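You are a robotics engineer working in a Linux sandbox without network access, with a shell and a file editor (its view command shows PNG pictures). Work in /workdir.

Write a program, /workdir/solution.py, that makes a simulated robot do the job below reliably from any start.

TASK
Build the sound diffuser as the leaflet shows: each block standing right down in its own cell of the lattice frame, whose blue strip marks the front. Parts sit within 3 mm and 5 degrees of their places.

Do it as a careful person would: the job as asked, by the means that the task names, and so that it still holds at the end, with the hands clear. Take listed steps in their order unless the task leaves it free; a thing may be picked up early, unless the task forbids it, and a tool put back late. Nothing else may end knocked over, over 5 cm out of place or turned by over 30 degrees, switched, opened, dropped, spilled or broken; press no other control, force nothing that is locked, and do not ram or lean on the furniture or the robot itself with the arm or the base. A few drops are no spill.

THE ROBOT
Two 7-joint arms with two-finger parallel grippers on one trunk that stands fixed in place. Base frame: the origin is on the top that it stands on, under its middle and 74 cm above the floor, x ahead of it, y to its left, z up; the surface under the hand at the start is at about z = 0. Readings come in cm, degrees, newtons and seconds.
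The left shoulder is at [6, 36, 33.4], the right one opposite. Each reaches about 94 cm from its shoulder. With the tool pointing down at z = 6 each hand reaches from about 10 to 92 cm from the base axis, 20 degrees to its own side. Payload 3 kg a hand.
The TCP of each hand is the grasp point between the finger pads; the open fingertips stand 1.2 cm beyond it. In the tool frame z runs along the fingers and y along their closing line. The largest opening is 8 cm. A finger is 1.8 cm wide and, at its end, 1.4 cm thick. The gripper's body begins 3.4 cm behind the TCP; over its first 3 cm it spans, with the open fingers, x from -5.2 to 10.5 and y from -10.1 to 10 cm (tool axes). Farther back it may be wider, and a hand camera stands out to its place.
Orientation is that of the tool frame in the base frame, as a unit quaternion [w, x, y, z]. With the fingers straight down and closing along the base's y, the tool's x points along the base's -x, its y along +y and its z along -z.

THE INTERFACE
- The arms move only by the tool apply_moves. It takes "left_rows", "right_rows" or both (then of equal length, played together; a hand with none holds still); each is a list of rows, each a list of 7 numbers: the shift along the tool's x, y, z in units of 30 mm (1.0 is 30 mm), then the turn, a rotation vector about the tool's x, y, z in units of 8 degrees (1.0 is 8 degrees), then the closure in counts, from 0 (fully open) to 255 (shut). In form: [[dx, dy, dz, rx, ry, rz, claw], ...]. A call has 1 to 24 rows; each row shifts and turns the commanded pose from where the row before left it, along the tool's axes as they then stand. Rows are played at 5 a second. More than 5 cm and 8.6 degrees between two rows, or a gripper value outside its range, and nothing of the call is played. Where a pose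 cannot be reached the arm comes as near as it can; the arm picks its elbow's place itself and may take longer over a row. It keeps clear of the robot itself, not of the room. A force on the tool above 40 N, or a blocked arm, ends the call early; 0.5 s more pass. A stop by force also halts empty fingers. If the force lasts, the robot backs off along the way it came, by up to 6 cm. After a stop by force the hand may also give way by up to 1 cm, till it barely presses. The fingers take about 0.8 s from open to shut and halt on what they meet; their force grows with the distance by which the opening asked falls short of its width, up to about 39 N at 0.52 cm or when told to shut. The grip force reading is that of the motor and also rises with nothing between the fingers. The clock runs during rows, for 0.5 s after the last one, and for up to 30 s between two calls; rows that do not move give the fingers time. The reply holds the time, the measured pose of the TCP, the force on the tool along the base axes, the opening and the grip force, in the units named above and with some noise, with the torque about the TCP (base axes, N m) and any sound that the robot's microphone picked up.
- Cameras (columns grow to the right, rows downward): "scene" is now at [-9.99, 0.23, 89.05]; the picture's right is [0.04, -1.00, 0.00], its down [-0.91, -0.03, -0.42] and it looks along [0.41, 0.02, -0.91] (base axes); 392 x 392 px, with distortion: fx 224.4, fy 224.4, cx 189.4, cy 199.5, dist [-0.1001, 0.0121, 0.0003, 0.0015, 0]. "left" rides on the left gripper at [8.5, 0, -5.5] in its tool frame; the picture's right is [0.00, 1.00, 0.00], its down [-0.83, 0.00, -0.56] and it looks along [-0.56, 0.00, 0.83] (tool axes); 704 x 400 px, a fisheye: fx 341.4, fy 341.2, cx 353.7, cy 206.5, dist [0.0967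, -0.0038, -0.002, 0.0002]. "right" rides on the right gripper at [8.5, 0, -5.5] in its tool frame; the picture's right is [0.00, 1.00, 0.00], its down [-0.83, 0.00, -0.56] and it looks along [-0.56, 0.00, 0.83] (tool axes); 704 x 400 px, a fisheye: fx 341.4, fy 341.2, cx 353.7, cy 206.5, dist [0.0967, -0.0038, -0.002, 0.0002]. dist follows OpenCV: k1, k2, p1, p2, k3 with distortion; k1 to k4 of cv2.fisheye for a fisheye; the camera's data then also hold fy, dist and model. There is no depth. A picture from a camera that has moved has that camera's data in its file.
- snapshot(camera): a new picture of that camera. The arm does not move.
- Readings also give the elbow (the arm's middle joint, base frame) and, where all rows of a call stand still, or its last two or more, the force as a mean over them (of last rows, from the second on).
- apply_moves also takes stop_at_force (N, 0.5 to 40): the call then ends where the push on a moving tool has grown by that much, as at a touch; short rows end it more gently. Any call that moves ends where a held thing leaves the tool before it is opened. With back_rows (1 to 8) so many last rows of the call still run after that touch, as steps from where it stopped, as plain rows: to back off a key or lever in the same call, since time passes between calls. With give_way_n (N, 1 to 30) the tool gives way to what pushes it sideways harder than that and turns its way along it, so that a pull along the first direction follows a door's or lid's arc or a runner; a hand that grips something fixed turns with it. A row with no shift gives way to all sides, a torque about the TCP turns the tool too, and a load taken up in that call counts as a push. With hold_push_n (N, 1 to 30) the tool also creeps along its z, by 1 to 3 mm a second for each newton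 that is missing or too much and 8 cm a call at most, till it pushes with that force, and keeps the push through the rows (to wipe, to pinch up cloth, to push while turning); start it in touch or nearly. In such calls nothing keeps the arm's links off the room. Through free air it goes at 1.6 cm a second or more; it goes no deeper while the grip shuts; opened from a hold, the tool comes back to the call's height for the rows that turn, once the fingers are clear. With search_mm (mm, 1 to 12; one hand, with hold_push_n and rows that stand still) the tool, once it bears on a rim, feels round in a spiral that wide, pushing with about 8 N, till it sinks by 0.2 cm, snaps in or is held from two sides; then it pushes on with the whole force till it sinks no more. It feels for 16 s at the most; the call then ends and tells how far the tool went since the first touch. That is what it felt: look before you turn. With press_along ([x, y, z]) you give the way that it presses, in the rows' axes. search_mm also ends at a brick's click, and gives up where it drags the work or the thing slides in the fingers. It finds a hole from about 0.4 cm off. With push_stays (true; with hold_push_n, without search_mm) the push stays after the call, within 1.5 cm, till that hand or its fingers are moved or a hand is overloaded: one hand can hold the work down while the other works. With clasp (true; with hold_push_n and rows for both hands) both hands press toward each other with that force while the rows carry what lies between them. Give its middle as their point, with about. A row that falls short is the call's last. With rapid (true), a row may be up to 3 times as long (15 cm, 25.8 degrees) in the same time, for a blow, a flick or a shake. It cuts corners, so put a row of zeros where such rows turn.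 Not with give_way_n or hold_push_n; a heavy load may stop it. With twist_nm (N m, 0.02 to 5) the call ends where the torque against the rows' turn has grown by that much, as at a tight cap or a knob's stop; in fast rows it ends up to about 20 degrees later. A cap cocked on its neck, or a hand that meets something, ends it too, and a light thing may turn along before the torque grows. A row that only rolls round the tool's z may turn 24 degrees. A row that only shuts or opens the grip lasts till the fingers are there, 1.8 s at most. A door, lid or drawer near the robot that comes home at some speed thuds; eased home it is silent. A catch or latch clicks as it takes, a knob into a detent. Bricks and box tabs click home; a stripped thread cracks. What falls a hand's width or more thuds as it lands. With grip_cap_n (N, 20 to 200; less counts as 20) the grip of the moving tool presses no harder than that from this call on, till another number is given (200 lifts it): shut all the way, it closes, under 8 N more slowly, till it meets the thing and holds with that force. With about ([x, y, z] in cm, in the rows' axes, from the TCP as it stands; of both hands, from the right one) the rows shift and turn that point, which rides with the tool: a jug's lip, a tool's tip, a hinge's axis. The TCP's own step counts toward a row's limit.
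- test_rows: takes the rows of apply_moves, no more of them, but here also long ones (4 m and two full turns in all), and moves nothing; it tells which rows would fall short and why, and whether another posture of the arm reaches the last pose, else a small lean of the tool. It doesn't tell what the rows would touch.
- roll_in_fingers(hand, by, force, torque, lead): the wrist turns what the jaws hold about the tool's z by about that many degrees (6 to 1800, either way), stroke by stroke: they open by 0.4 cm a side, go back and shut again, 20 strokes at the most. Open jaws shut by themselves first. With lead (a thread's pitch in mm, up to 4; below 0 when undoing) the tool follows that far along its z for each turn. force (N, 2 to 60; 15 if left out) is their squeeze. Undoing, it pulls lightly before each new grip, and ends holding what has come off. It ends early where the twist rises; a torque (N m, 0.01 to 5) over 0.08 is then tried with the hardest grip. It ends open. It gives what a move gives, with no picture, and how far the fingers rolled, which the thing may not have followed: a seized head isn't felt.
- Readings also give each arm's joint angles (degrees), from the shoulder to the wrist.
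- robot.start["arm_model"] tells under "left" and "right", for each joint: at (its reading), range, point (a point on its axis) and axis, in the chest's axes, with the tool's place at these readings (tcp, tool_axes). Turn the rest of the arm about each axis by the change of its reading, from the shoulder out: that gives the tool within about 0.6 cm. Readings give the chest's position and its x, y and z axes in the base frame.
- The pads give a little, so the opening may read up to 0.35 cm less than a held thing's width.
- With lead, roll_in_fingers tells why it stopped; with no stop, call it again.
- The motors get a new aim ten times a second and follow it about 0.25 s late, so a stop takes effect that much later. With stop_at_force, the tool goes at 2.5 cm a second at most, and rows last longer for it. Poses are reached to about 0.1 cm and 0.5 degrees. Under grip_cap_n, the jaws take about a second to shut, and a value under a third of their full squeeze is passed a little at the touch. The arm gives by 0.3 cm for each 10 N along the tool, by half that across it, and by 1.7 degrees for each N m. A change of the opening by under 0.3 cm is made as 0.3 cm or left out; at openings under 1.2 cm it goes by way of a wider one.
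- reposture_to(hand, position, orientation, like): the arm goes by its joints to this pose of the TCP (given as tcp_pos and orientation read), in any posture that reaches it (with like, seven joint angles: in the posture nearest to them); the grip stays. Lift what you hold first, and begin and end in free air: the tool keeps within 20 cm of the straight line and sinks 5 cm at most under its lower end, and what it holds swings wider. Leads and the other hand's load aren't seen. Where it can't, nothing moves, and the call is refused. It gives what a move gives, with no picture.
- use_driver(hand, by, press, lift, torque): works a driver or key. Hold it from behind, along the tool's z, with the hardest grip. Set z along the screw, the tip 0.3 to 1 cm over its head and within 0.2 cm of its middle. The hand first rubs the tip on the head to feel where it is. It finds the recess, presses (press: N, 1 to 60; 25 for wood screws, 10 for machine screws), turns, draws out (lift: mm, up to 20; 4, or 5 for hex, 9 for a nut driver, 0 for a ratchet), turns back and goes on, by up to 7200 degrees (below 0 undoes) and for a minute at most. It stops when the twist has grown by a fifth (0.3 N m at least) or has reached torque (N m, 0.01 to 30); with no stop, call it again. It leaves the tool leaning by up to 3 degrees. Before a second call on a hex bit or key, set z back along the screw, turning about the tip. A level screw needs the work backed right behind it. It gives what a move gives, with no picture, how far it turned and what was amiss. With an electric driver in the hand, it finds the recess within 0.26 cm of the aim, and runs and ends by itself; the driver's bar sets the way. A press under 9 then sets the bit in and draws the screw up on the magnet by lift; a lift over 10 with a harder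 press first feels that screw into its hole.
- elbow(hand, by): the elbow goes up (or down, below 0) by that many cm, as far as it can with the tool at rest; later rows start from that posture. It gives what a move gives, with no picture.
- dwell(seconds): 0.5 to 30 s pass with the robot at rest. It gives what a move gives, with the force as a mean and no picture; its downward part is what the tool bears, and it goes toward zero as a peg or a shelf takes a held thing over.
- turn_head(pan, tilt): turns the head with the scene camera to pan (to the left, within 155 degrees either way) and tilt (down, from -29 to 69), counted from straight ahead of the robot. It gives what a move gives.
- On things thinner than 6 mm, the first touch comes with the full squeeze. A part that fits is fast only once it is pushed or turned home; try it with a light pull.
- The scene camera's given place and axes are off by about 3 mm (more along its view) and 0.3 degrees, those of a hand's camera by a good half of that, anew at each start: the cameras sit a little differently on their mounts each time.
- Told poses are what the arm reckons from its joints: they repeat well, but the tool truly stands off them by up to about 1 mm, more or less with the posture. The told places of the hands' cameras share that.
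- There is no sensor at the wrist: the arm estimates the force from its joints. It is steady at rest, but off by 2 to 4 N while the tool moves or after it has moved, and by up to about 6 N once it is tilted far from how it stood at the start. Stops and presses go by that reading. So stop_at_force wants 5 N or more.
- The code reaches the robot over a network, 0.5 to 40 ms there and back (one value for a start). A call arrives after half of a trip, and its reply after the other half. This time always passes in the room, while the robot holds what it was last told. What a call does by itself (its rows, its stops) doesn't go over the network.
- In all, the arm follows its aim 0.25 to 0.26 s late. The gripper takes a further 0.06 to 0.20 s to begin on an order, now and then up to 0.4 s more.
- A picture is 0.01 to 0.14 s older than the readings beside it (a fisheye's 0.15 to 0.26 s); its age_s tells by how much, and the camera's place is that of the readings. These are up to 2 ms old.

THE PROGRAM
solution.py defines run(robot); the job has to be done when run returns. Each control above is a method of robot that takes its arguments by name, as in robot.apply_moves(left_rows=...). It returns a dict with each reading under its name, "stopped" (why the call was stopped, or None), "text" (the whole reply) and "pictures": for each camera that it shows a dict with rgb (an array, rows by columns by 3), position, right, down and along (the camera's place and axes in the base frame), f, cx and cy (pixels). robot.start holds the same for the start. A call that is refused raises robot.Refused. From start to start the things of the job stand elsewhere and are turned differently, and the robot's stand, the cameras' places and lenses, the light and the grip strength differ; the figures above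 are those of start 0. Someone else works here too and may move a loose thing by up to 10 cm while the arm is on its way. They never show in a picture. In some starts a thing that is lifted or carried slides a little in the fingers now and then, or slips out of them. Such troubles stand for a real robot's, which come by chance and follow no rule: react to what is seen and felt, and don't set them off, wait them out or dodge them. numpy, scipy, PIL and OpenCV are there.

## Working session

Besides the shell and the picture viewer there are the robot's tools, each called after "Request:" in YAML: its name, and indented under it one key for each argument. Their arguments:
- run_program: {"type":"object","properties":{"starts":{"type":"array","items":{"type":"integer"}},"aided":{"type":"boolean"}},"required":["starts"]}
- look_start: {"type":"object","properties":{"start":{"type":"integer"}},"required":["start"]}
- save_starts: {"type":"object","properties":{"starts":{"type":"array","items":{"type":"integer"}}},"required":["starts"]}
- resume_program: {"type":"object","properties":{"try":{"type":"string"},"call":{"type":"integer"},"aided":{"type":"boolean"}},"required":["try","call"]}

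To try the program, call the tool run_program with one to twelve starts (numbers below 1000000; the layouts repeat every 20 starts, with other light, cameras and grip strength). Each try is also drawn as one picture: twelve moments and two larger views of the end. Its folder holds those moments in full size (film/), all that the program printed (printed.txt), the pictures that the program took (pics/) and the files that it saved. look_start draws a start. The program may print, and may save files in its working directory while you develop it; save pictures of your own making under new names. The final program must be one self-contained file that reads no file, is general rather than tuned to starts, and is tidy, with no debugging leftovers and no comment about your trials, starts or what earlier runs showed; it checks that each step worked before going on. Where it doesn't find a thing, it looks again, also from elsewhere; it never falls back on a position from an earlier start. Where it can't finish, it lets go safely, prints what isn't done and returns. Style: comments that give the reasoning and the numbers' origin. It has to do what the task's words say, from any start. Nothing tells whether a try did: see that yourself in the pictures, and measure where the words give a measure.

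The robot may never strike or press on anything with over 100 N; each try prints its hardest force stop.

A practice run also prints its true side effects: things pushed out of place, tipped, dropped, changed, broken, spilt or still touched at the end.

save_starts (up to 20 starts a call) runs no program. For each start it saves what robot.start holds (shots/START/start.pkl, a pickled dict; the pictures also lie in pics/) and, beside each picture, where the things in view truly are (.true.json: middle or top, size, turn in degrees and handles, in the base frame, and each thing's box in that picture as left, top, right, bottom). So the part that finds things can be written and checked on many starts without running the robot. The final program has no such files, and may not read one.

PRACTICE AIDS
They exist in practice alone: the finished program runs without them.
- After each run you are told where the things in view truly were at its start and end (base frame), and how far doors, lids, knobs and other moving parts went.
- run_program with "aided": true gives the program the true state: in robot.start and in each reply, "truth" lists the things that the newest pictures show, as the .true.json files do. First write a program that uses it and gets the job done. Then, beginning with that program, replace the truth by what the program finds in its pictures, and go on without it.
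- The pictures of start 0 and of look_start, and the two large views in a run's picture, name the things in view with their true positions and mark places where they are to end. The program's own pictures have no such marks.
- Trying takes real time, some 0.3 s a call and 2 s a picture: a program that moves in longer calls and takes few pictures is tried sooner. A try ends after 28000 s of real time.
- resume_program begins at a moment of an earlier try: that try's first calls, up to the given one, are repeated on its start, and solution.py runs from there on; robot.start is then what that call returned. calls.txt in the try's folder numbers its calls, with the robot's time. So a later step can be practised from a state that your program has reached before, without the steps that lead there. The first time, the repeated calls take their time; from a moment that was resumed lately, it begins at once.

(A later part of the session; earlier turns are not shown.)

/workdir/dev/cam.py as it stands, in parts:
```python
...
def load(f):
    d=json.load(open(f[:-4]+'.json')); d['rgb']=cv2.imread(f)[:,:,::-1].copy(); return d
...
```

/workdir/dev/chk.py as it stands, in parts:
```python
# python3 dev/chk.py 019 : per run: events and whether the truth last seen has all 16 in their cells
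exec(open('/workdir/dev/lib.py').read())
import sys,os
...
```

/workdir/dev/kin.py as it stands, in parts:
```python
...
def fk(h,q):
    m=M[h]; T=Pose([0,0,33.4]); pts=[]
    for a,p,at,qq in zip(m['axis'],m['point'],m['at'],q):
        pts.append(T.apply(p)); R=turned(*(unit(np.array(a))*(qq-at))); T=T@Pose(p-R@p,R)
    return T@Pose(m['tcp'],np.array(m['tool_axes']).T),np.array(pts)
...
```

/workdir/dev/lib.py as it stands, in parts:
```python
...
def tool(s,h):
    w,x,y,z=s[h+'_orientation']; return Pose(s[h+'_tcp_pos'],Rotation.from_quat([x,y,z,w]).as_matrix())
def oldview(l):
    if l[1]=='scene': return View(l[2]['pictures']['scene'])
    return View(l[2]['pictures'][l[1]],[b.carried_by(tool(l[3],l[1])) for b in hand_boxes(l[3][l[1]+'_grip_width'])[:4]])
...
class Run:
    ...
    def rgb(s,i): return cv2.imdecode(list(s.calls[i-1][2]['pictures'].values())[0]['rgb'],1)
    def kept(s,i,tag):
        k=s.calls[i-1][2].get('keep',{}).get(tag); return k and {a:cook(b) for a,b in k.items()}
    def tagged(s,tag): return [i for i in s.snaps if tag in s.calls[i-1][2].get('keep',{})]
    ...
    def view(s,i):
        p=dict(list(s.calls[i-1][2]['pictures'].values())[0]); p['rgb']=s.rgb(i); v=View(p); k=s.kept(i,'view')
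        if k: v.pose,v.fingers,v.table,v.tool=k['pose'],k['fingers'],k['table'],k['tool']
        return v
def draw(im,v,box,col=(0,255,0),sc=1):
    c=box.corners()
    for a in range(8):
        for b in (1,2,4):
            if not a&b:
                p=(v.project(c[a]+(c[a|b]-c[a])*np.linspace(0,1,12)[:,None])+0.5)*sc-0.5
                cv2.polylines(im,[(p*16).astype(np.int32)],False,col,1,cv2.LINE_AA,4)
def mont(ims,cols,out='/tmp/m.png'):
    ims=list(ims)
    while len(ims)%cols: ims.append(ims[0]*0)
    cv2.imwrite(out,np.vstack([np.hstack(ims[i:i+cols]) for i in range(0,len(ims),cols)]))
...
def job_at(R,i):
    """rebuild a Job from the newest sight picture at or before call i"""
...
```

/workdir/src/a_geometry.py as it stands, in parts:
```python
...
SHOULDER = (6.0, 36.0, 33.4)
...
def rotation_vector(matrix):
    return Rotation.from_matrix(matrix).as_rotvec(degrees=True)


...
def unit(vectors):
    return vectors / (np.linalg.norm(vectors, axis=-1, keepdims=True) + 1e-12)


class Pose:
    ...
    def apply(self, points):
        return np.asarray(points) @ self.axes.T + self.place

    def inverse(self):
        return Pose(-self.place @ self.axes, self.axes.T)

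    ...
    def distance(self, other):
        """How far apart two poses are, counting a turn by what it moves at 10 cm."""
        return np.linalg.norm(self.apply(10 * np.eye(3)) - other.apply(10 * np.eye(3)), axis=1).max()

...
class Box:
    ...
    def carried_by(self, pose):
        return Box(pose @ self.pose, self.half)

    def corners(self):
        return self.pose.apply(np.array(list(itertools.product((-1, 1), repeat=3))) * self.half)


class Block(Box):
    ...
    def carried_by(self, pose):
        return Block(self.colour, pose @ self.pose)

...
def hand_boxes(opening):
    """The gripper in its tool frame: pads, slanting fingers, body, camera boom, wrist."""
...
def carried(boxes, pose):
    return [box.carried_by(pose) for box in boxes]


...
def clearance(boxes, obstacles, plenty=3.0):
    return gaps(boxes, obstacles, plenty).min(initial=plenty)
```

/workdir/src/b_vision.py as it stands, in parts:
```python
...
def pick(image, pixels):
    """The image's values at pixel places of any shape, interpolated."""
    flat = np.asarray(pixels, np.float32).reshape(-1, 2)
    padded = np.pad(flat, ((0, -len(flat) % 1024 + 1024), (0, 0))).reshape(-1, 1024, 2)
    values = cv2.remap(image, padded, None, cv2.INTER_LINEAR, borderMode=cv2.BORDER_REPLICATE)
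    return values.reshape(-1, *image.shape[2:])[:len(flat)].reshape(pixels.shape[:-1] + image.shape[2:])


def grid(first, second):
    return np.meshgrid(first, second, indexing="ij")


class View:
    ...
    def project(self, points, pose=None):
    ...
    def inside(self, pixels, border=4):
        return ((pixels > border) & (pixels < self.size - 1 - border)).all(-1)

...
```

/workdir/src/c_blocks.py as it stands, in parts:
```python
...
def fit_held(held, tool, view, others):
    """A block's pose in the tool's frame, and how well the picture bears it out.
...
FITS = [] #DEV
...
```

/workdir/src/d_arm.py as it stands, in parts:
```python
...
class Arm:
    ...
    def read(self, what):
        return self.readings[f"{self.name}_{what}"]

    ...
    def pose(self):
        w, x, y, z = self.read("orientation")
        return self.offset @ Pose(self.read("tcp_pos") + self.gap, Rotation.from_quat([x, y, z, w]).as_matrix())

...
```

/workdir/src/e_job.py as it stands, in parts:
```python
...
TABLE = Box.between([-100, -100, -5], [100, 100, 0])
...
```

View /workdir/start0/pics/000_scene.png

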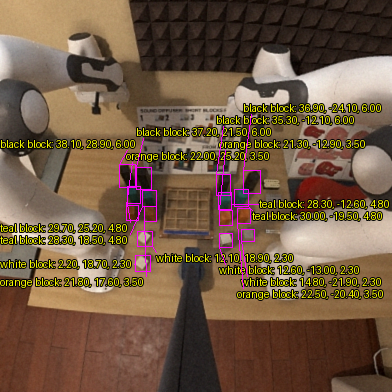

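```bash
cd /workdir; ls shots/0 shots/0/pics 2>/dev/null; python3 - <<'E'
import json,glob,collections
names=collections.Counter()
for s in range(20):
    for f in glob.glob(f'/workdir/shots/{s}/**/*.true.json',recursive=True):
        d=json.load(open(f))
        L=d if isinstance(d,list) else d.get('things',d)
        for t in L: names[t['name']]+=1
print(names)
print(L[0])
E
```

```text
shots/0:
pics
start.pkl

shots/0/pics:
000_left.json
000_left.png
000_left.true.json
000_right.json
000_right.png
000_right.true.json
000_scene.json
000_scene.png
000_scene.true.json
Counter({'white block': 240, 'orange block': 240, 'teal block': 240, 'black block': 240})
{'name': 'white block', 'centre': [13.7, 16.9, 2.3], 'size': [3.8, 3.8, 4.5], 'yaw': -87.0, 'tilt': 0, 'foot_top_z': [0.0, 4.5]}
```

```bash
cd /workdir; python3 - <<'E'
exec(open('/workdir/dev/lib.py').read())
ims=[]
for s in range(20):
    st=pickle.load(open(f'/workdir/shots/{s}/start.pkl','rb'))
    im=np.asarray(st['pictures']['scene']['rgb'])[...,::-1].copy()[40:320]
    cv2.putText(im,str(s),(3,14),0,0.5,(0,255,255),1); ims.append(im)
mont(ims,5,'/tmp/m.png')
E
```

```text
(no output)
```

View /tmp/m.png

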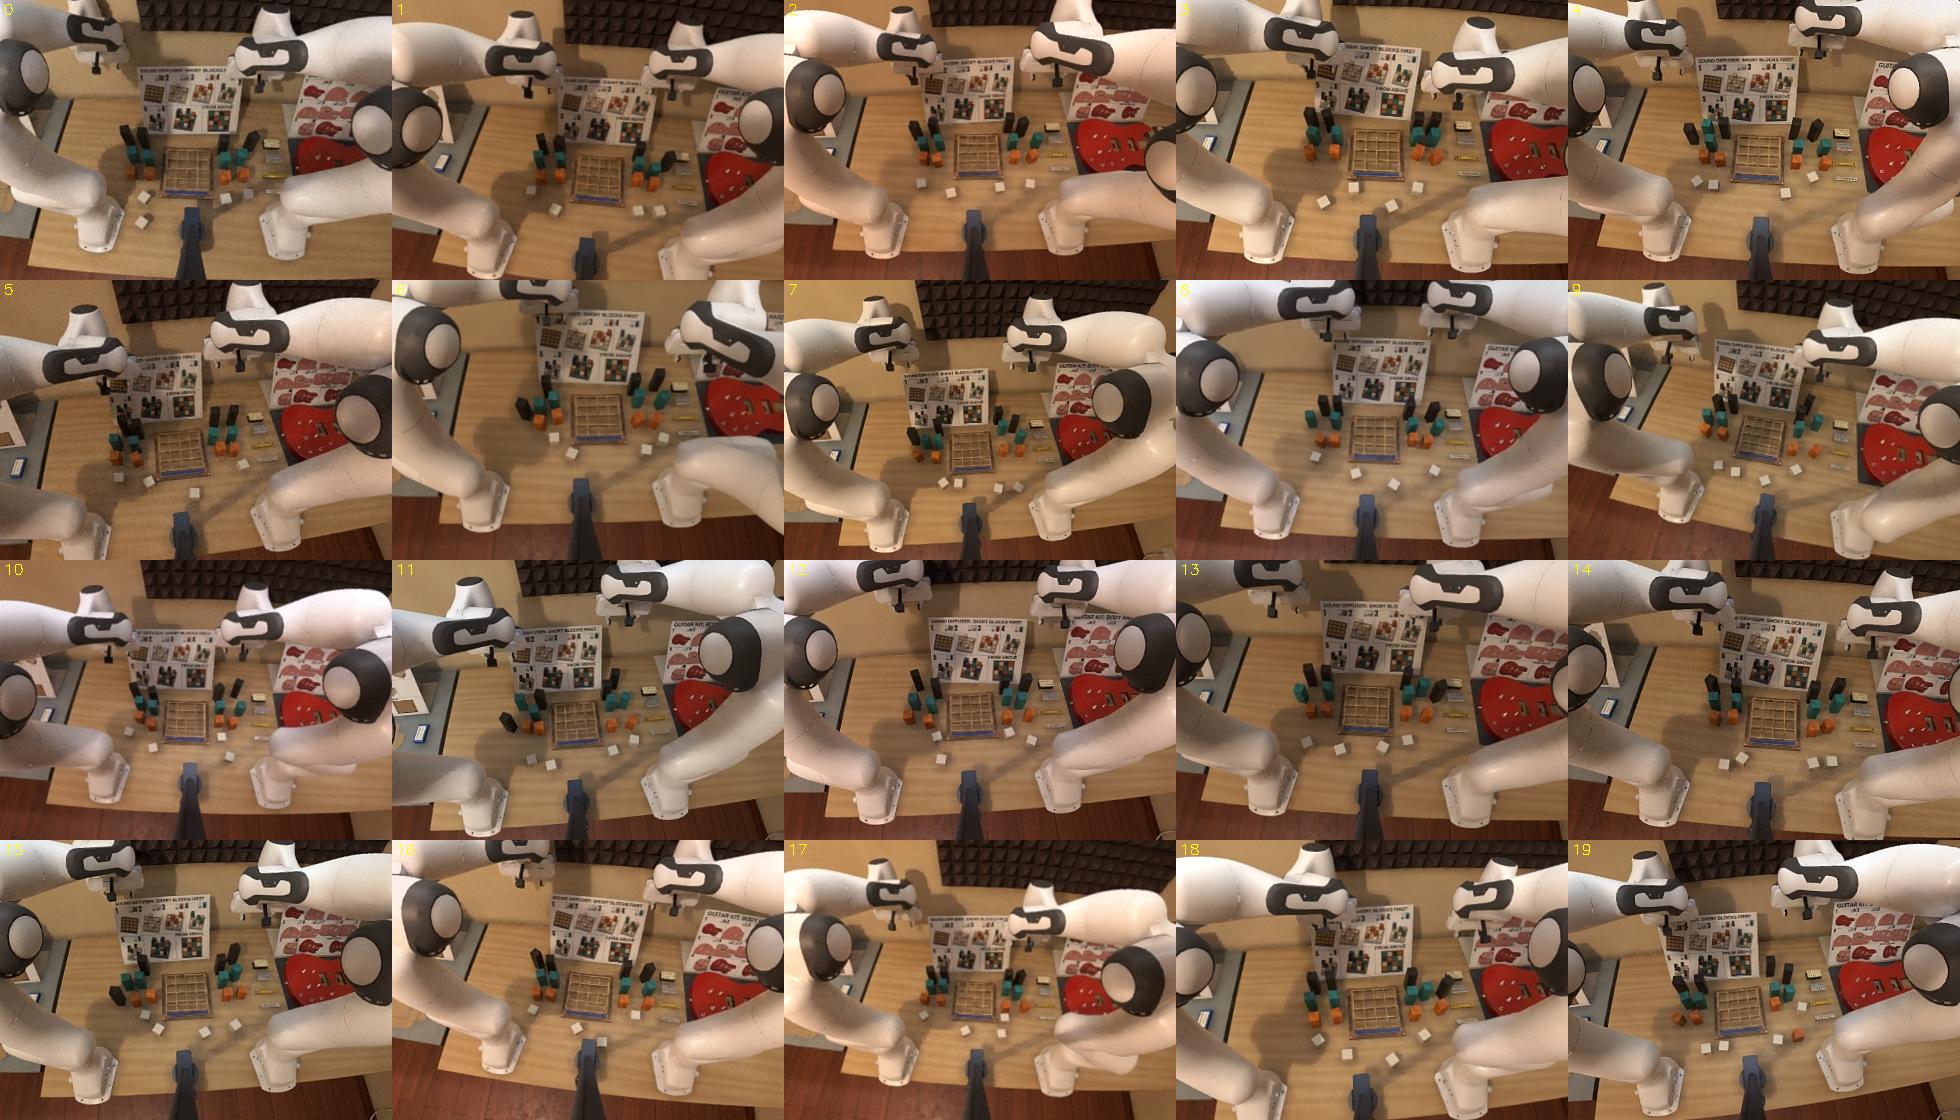

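```bash
cd /workdir; cat > /tmp/a.py <<'E'
exec(open('/workdir/dev/lib.py').read())
ims=[]
for name in ('020_start16','019_start7'):
    R=Run(name); f=R.kept(R.tagged('placed')[0],'placed')['frame']; print(f.place,f.heading)
    sn=[i for i in R.snaps if i<R.tagged('sight')[0]]
    hi=[i for i in sn if R.view(i).pose.place[2]>40]; print(hi)
    for i in (hi[1],hi[3]):
        v=R.view(i); x,y=grid(np.arange(45,-35,-0.2),np.arange(80,-80,-0.2)); P=f.apply(np.stack([x,y,0*x],-1))
        im=pick(R.rgb(i)[...,::-1].copy(),v.project(P))*v.inside(v.project(P))[...,None]; im=np.ascontiguousarray(im.astype(np.uint8))
        for a in range(-30,45,10): cv2.line(im,(0,int((45-a)*5)),(800,int((45-a)*5)),(0,255,0),1); cv2.putText(im,str(a),(0,int((45-a)*5)),0,0.4,(0,255,255))
        for a in range(-70,80,10): cv2.line(im,(int((80-a)*5),0),(int((80-a)*5),400),(0,255,0),1); cv2.putText(im,str(a),(int((80-a)*5),10),0,0.4,(0,255,255))
        ims.append(im)
mont(ims,2)
E
python3 /tmp/a.py
```

```text
[29.9   2.41  0.  ] 0.03947021420204567
[10, 15, 48, 53]
[34.9  -2.54  0.  ] -0.0
[10, 15, 48, 53]
```

View /tmp/m.png

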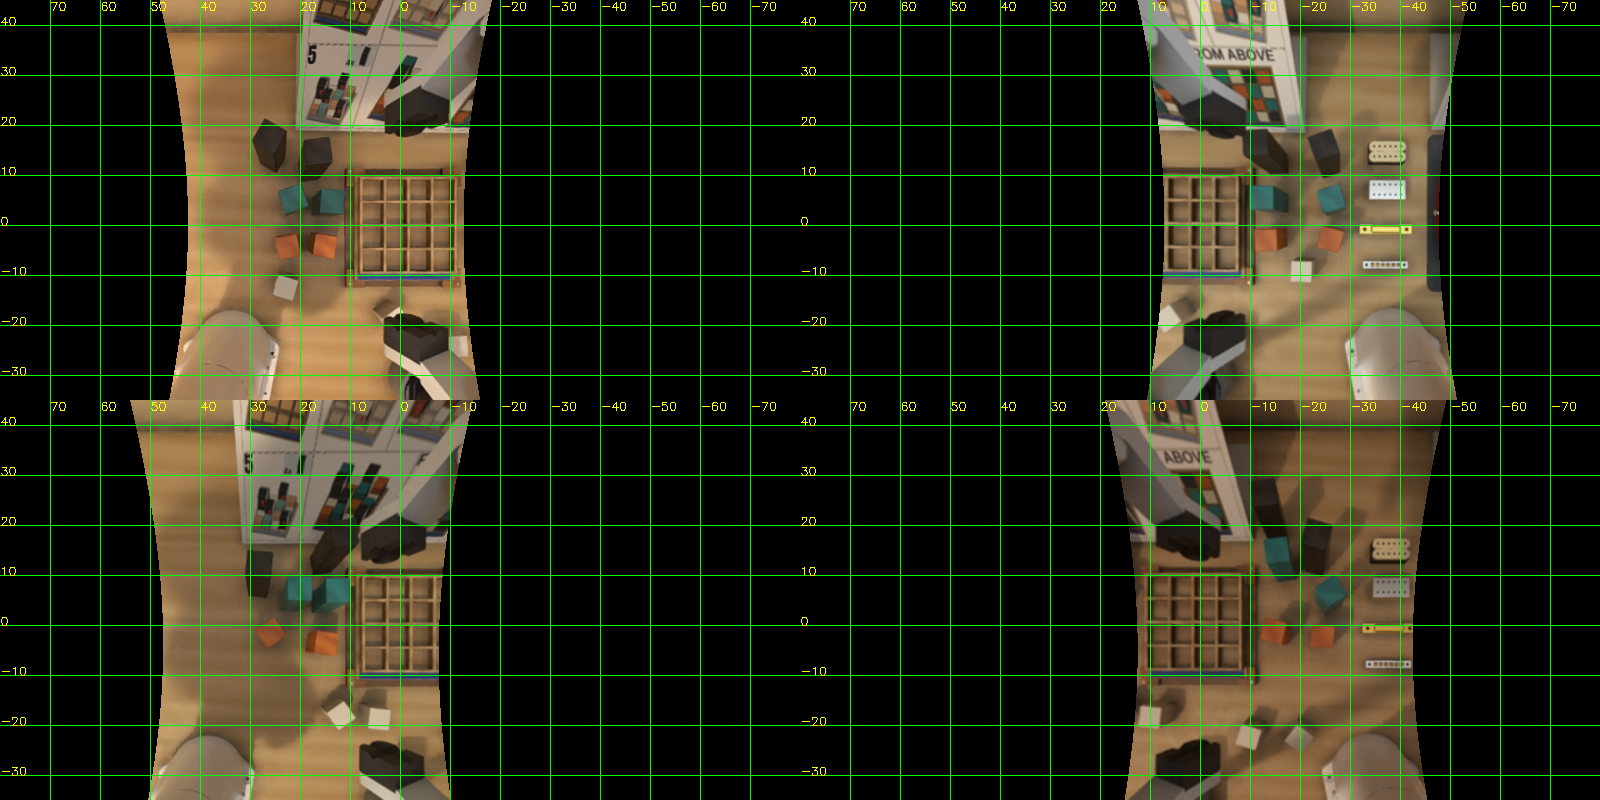

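```bash
cd /workdir; cat > /tmp/a.py <<'E'
exec(open('/workdir/dev/kin.py').read().split("if __name__")[0])
for name in ('020_start12','020_start10','020_start11','020_start16'):
    R=Run(name); last=None
    for i,c in enumerate(R.calls):
        if c[0]!='apply_moves' or not c[2]: continue
        h='left' if 'left_rows' in c[1] else 'right'; P=tool(c[2],h)
        if P.tilt>38 and P.place[2]<13 and (last is None or P.distance(last)>6):
            last=P; T,p=fk(h,c[2][h+'_joint angles']); sh=np.array(SHOULDER)*[1,1 if h=='left' else -1,1]
            w=P.apply([*8.8*unit(P.inverse().apply(sh)[:2]),-21])
            print(name[4:],i+1,h[0],'tilt',round(P.tilt),'z',P.place[2],'j5',p[4].round(),'j6',p[5].round(),'model',w.round(),'elbow',p[3].round(),np.array(c[2][h+'_joint angles']).round()[4:])
E
python3 /tmp/a.py | cut -c1-190 | head -50
```

```text
start12 565 l tilt 60 z 10.28 j5 [53. 28. 27.] j6 [53. 28. 27.] model [53. 28. 27.] elbow [26. 21. 55.] [ -0.  84. -31.]
start12 570 l tilt 59 z 3.9 j5 [53. 28. 21.] j6 [53. 28. 21.] model [53. 28. 21.] elbow [28. 19. 50.] [  4.  78. -31.]
start12 773 r tilt 41 z 6.94 j5 [21. 16. 27.] j6 [21. 16. 27.] model [24. 13. 24.] elbow [ 15. -12.  54.] [48. 52. 46.]
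start12 784 r tilt 48 z 8.38 j5 [33. 20. 28.] j6 [33. 20. 28.] model [35. 19. 27.] elbow [ 20. -11.  49.] [  21.   87. -154.]
start12 1375 r tilt 42 z 6.86 j5 [ 44. -39.  28.] j6 [ 44. -39.  28.] model [ 41. -43.  26.] elbow [ 23. -33.  61.] [50. 61. 13.]
start12 1542 r tilt 44 z 10.39 j5 [ 48. -28.  31.] j6 [ 48. -28.  31.] model [ 48. -32.  31.] elbow [ 21. -25.  60.] [24. 77. -6.]
start12 1548 r tilt 61 z 5.9 j5 [ 52. -36.  24.] j6 [ 52. -36.  24.] model [ 50. -41.  23.] elbow [ 29. -25.  53.] [41. 92. -6.]
start10 293 l tilt 60 z 5.92 j5 [49. 45. 24.] j6 [49. 45. 24.] model [47. 49. 24.] elbow [29. 34. 56.] [24. 84. -5.]
start10 1110 l tilt 39 z 10.63 j5 [41. 33. 32.] j6 [41. 33. 32.] model [41. 31. 32.] elbow [18. 34. 64.] [-17.  61. -13.]
start10 1236 l tilt 61 z 12.37 j5 [33. 54. 30.] j6 [33. 54. 30.] model [29. 56. 27.] elbow [17. 42. 64.] [  52.   73. -164.]
start10 1365 l tilt 42 z 6.96 j5 [ 38. -28.  27.] j6 [ 38. -28.  27.] model [ 37. -28.  26.] elbow [20.  7. 35.] [-29.  95. -44.]
start10 1379 l tilt 48 z 12.36 j5 [28. 53. 29.] j6 [28. 53. 29.] model [28. 52. 30.] elbow [-1. 59. 55.] [  -8.   43. -115.]
start11 265 l tilt 60 z 5.87 j5 [56. 37. 24.] j6 [56. 37. 24.] model [56. 38. 24.] elbow [31. 31. 54.] [  8.  87. -11.]
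```

```bash
cd /workdir; cat > /tmp/b.py <<'E'
exec(open('/workdir/dev/lib.py').read())
R=Run('020_start10'); i=[t for t in R.tagged('measure') if 1095<t<1112][0]; k=R.kept(i,'measure'); v=R.view(i)
held=k['block'].carried_by(v.tool.inverse()); fit_held(held,v.tool,v,k['others'])
for b,q in FITS: print(round(q,2),b.carried_by(v.tool.inverse()).pose.place,rotation_vector(v.tool.axes.T@b.pose.axes@k['block'].pose.axes.T@v.tool.axes), b.top-k['block'].top)
im=cv2.resize(R.rgb(i)[...,::-1],None,fx=2,fy=2); raw=im.copy(); draw(im,v,FITS[0][0],(0,255,0),2); draw(im,v,max(FITS,key=lambda f:f[1])[0],(0,0,255),2)
mont([(255*(raw/255)**0.6).astype(np.uint8)[200:,300:1100],im[200:,300:1100]],2)
E
python3 /tmp/b.py
```

```text
0.71 [-3.54 -0.01  2.96] [0.01 0.36 0.25] [ 0.05  0.01 -0.01]
0.73 [-3.15 -0.01  3.7 ] [-0.01  8.93  0.26] [ 0.07 -0.04 -0.12]
0.71 [-3.43 -0.02  3.23] [-0.04  3.25  0.26] [ 0.05 -0.01 -0.07]
0.61 [-3.87 -0.03  2.55] [ 0.11 -5.96  0.1 ] [-0.05  0.12 -0.13]
0.69 [-2.92 -0.02  4.33] [-0.07 14.87  0.24] [ 0.04  0.   -0.36]
0.75 [-3.72 -0.04  3.2 ] [-0.14  0.47  0.05] [-0.05  0.07 -0.29]
0.72 [-3.49 -0.04  3.72] [-0.13  6.24  0.05] [-0.03  0.05 -0.38]
0.84 [-2.42 -0.02  4.67] [-0.09 20.98  0.26] [ 0.07 -0.06 -0.29]
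0.47 [-2.47 -0.02  4.25] [-0.05 17.83  0.13] [ 0.1  -0.13 -0.02]
```

View /tmp/m.png

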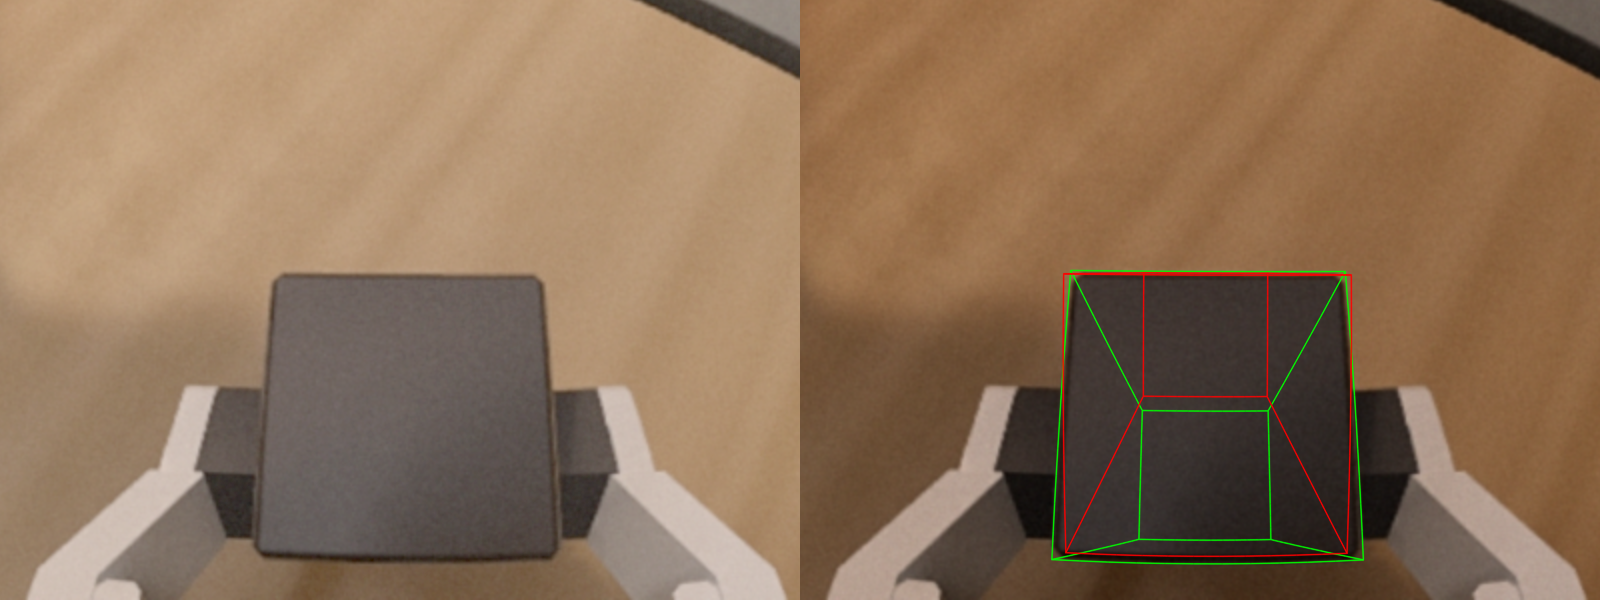

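```bash
cd /workdir; cat > /tmp/a.py <<'E'
exec(open('/workdir/dev/kin.py').read().split("if __name__")[0])
R=Run('020_start12'); j,b=job_at(R,575); print('frame',j.frame.place); s=j.fixed[-1]; print('sheet',s.pose.place,s.half,s.corners().min(0),s.corners().max(0))
for i in (565,568,569,570,571,572):
    c=R.calls[i-1]
    if c[0]!='apply_moves': continue
    P=tool(c[2],'left'); T,p=fk('left',c[2]['left_joint angles']); print(i,c[2]['time_s'],P.place,P.axes[:,2],P.axes[:,0],'j6',p[5],'j7',p[6],c[2]['left_ft_force'],c[2]['stopped'])
    print('   gaps',[round(clearance([h],[TABLE]),1) for h in carried(hand_boxes(3.8),P)],[round(clearance([h],[s],9),1) for h in carried(hand_boxes(3.8),P)])
E
python3 /tmp/a.py | cut -c1-220; ls runs/020_start12; grep -a "^5[5-7][0-9] " runs/020_start12/notes.txt | cut -c1-200 | tail -22
```

```text
frame [34.7  -2.51  0.  ]
sheet [67.9  -7.15  9.21] [ 8.5  22.5  15.75] [ 50.75 -30.9   -8.68] [85.05 16.6  27.1 ]
565 773.0 [42.92 38.63 10.28] [-0.75  0.43 -0.5 ] [-0.43  0.26  0.87] j6 [53.04 27.81 27.19] j7 [50.44 34.36 15.27] [-0.3, 1.9, 0.0] None
   gaps [np.float64(3.0), np.float64(3.0), np.float64(3.0), np.float64(3.0), np.float64(3.0), np.float64(3.0), np.float64(3.0)] [np.float64(9.0), np.float64(9.0), np.float64(9.0), np.float64(9.0), np.float64(9.0), np.flo
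569 785.4 [42.86 38.68  4.83] [-0.75  0.44 -0.5 ] [-0.43  0.25  0.87] j6 [52.9  27.64 21.67] j7 [50.38 34.3   9.8 ] [-0.8, 1.7, 1.5] None
   gaps [np.float64(3.0), np.float64(3.0), np.float64(3.0), np.float64(3.0), np.float64(3.0), np.float64(2.4), np.float64(3.0)] [np.float64(9.0), np.float64(9.0), np.float64(9.0), np.float64(9.0), np.float64(9.0), np.flo
570 787.1 [43.14 38.5   3.9 ] [-0.74  0.43 -0.51] [-0.44  0.26  0.86] j6 [52.93 27.59 20.91] j7 [50.55 34.14  8.95] [-2.4, 1.2, 1.0] stopped in row 7 (left hand): the arm was blocked (forearm on something outside); the c
   gaps [np.float64(2.5), np.float64(3.0), np.float64(2.5), np.float64(3.0), np.float64(3.0), np.float64(1.5), np.float64(3.0)] [np.float64(9.0), np.float64(9.0), np.float64(9.0), np.float64(9.0), np.float64(9.0), np.flo
571 788.0 [43.23 38.52  3.93] [-0.75  0.43 -0.51] [-0.44  0.26  0.86] j6 [53.15 27.63 20.98] j7 [50.73 34.2   9.03] [-1.2, 1.7, 0.9] None
   gaps [np.float64(2.6), np.float64(3.0), np.float64(2.5), np.float64(3.0), np.float64(3.0), np.float64(1.5), np.float64(3.0)] [np.float64(9.0), np.float64(9.0), np.float64(9.0), np.float64(9.0), np.float64(9.0), np.flo
572 789.0 [43.09 38.53  8.42] [-0.75  0.43 -0.51] [-0.44  0.26  0.86] j6 [53.04 27.76 25.44] j7 [50.56 34.26 13.47] [-1.2, 3.5, -0.2] None
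   gaps [np.float64(3.0), np.float64(3.0), np.float64(3.0), np.float64(3.0), np.float64(3.0), np.float64(3.0), np.float64(3.0)] [np.float64(9.0), np.float64(9.0), np.float64(9.0), np.float64(9.0), np.float64(9.0), np.flo
calls.pkl
calls.txt
film
film.png
notes.txt
pics
printed.txt
solution.py
564  770.4 move left [42.73 38.61 10.49] -30 err [16.93  0.89  0.01] [-22.12 -15.23 -52.15] [1.2, 1.8, 0.1] 3.77 None
565  773.0 move left [42.73 38.61 10.49] -30 err [ 0.23 -0.08 -0.61] [-0.35  0.13  0.22] [-0.3, 1.9, 0.0] 3.77 None
566  773.9 move left [42.73 38.61  5.99] -30 err [-0.43  0.29  0.49] [ 0.24 -0.03  0.14] [-0.6, 1.5, 1.9] 3.77 None
568  775.0 measure  [-0.27 -0.02  1.02] chg [-0.53  0.1  -0.63] [-0.12 -0.35  0.12] 0.86
569  785.4 move left [42.66 38.64  5.  ] -30 err [ 0.31  0.13 -0.39] [-0.11 -0.22 -0.09] [-0.8, 1.7, 1.5] 3.77 None
570  787.1 SOUND ['the left forearm leant on something, up to 45 N', 'hardest press of base, trunk or arm so far: 44 N']
570  787.1 move left [42.66 38.64  2.2 ] -30 err [ 3.11 -1.68 18.31] [-0.53 -1.02  0.06] [-2.4, 1.2, 1.0] 3.77 stopped in row 7 (left hand): the arm was blocked (forearm on something outside); the com
570  787.1 down [ 0.32 -0.18  1.02]
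571  788.0 SOUND ['the left forearm leant on something, up to 15 N', 'hardest press of base, trunk or arm so far: 44 N']
571  788.0 grip 4.80 4.78 0.10 [-1.2, 1.7, 0.9] None
572  789.0 SOUND ['the left forearm leant on something, up to 15 N', 'hardest press of base, trunk or arm so far: 44 N']
572  789.0 move left [43.07 38.5   8.56] -30 err [-1.49  0.03 -0.1 ] [0. 0. 0.] [-1.2, 3.5, -0.2] 4.78 None
573  790.1 SOUND ['hardest press of base, trunk or arm so far: 44 N']
574  790.1 sight [ 0.64 -0.69 -0.35] [0.   0.   1.06] 0.25
574  790.1 TROUBLE the block did not stay where it was set down
575  792.0 SOUND ['hardest press of base, trunk or arm so far: 44 N']
575  792.0 move left [42.91 38.46 33.  ] -30 err [-1.29  0.24 -0.17] [-0.09 -0.34 -0.02] [-0.9, 1.4, 0.8] 4.78 None
576  793.1 SOUND ['hardest press of base, trunk or arm so far: 44 N']
576  793.1 move left [38.87 38.48 32.98] -30 err [-0.37 -0.53 -0.63] [ 0.26  0.19 -0.11] [0.0, 1.9, 1.2] 4.78 None
577  795.4 SOUND ['hardest press of base, trunk or arm so far: 44 N']
577  795.4 repose left [59.9, -10.6, 0.3, 126.7, -12.1, 86.1, -26.7] None
578  796.5 SOUND ['hardest press of base, trunk or arm so far: 44 N']
```

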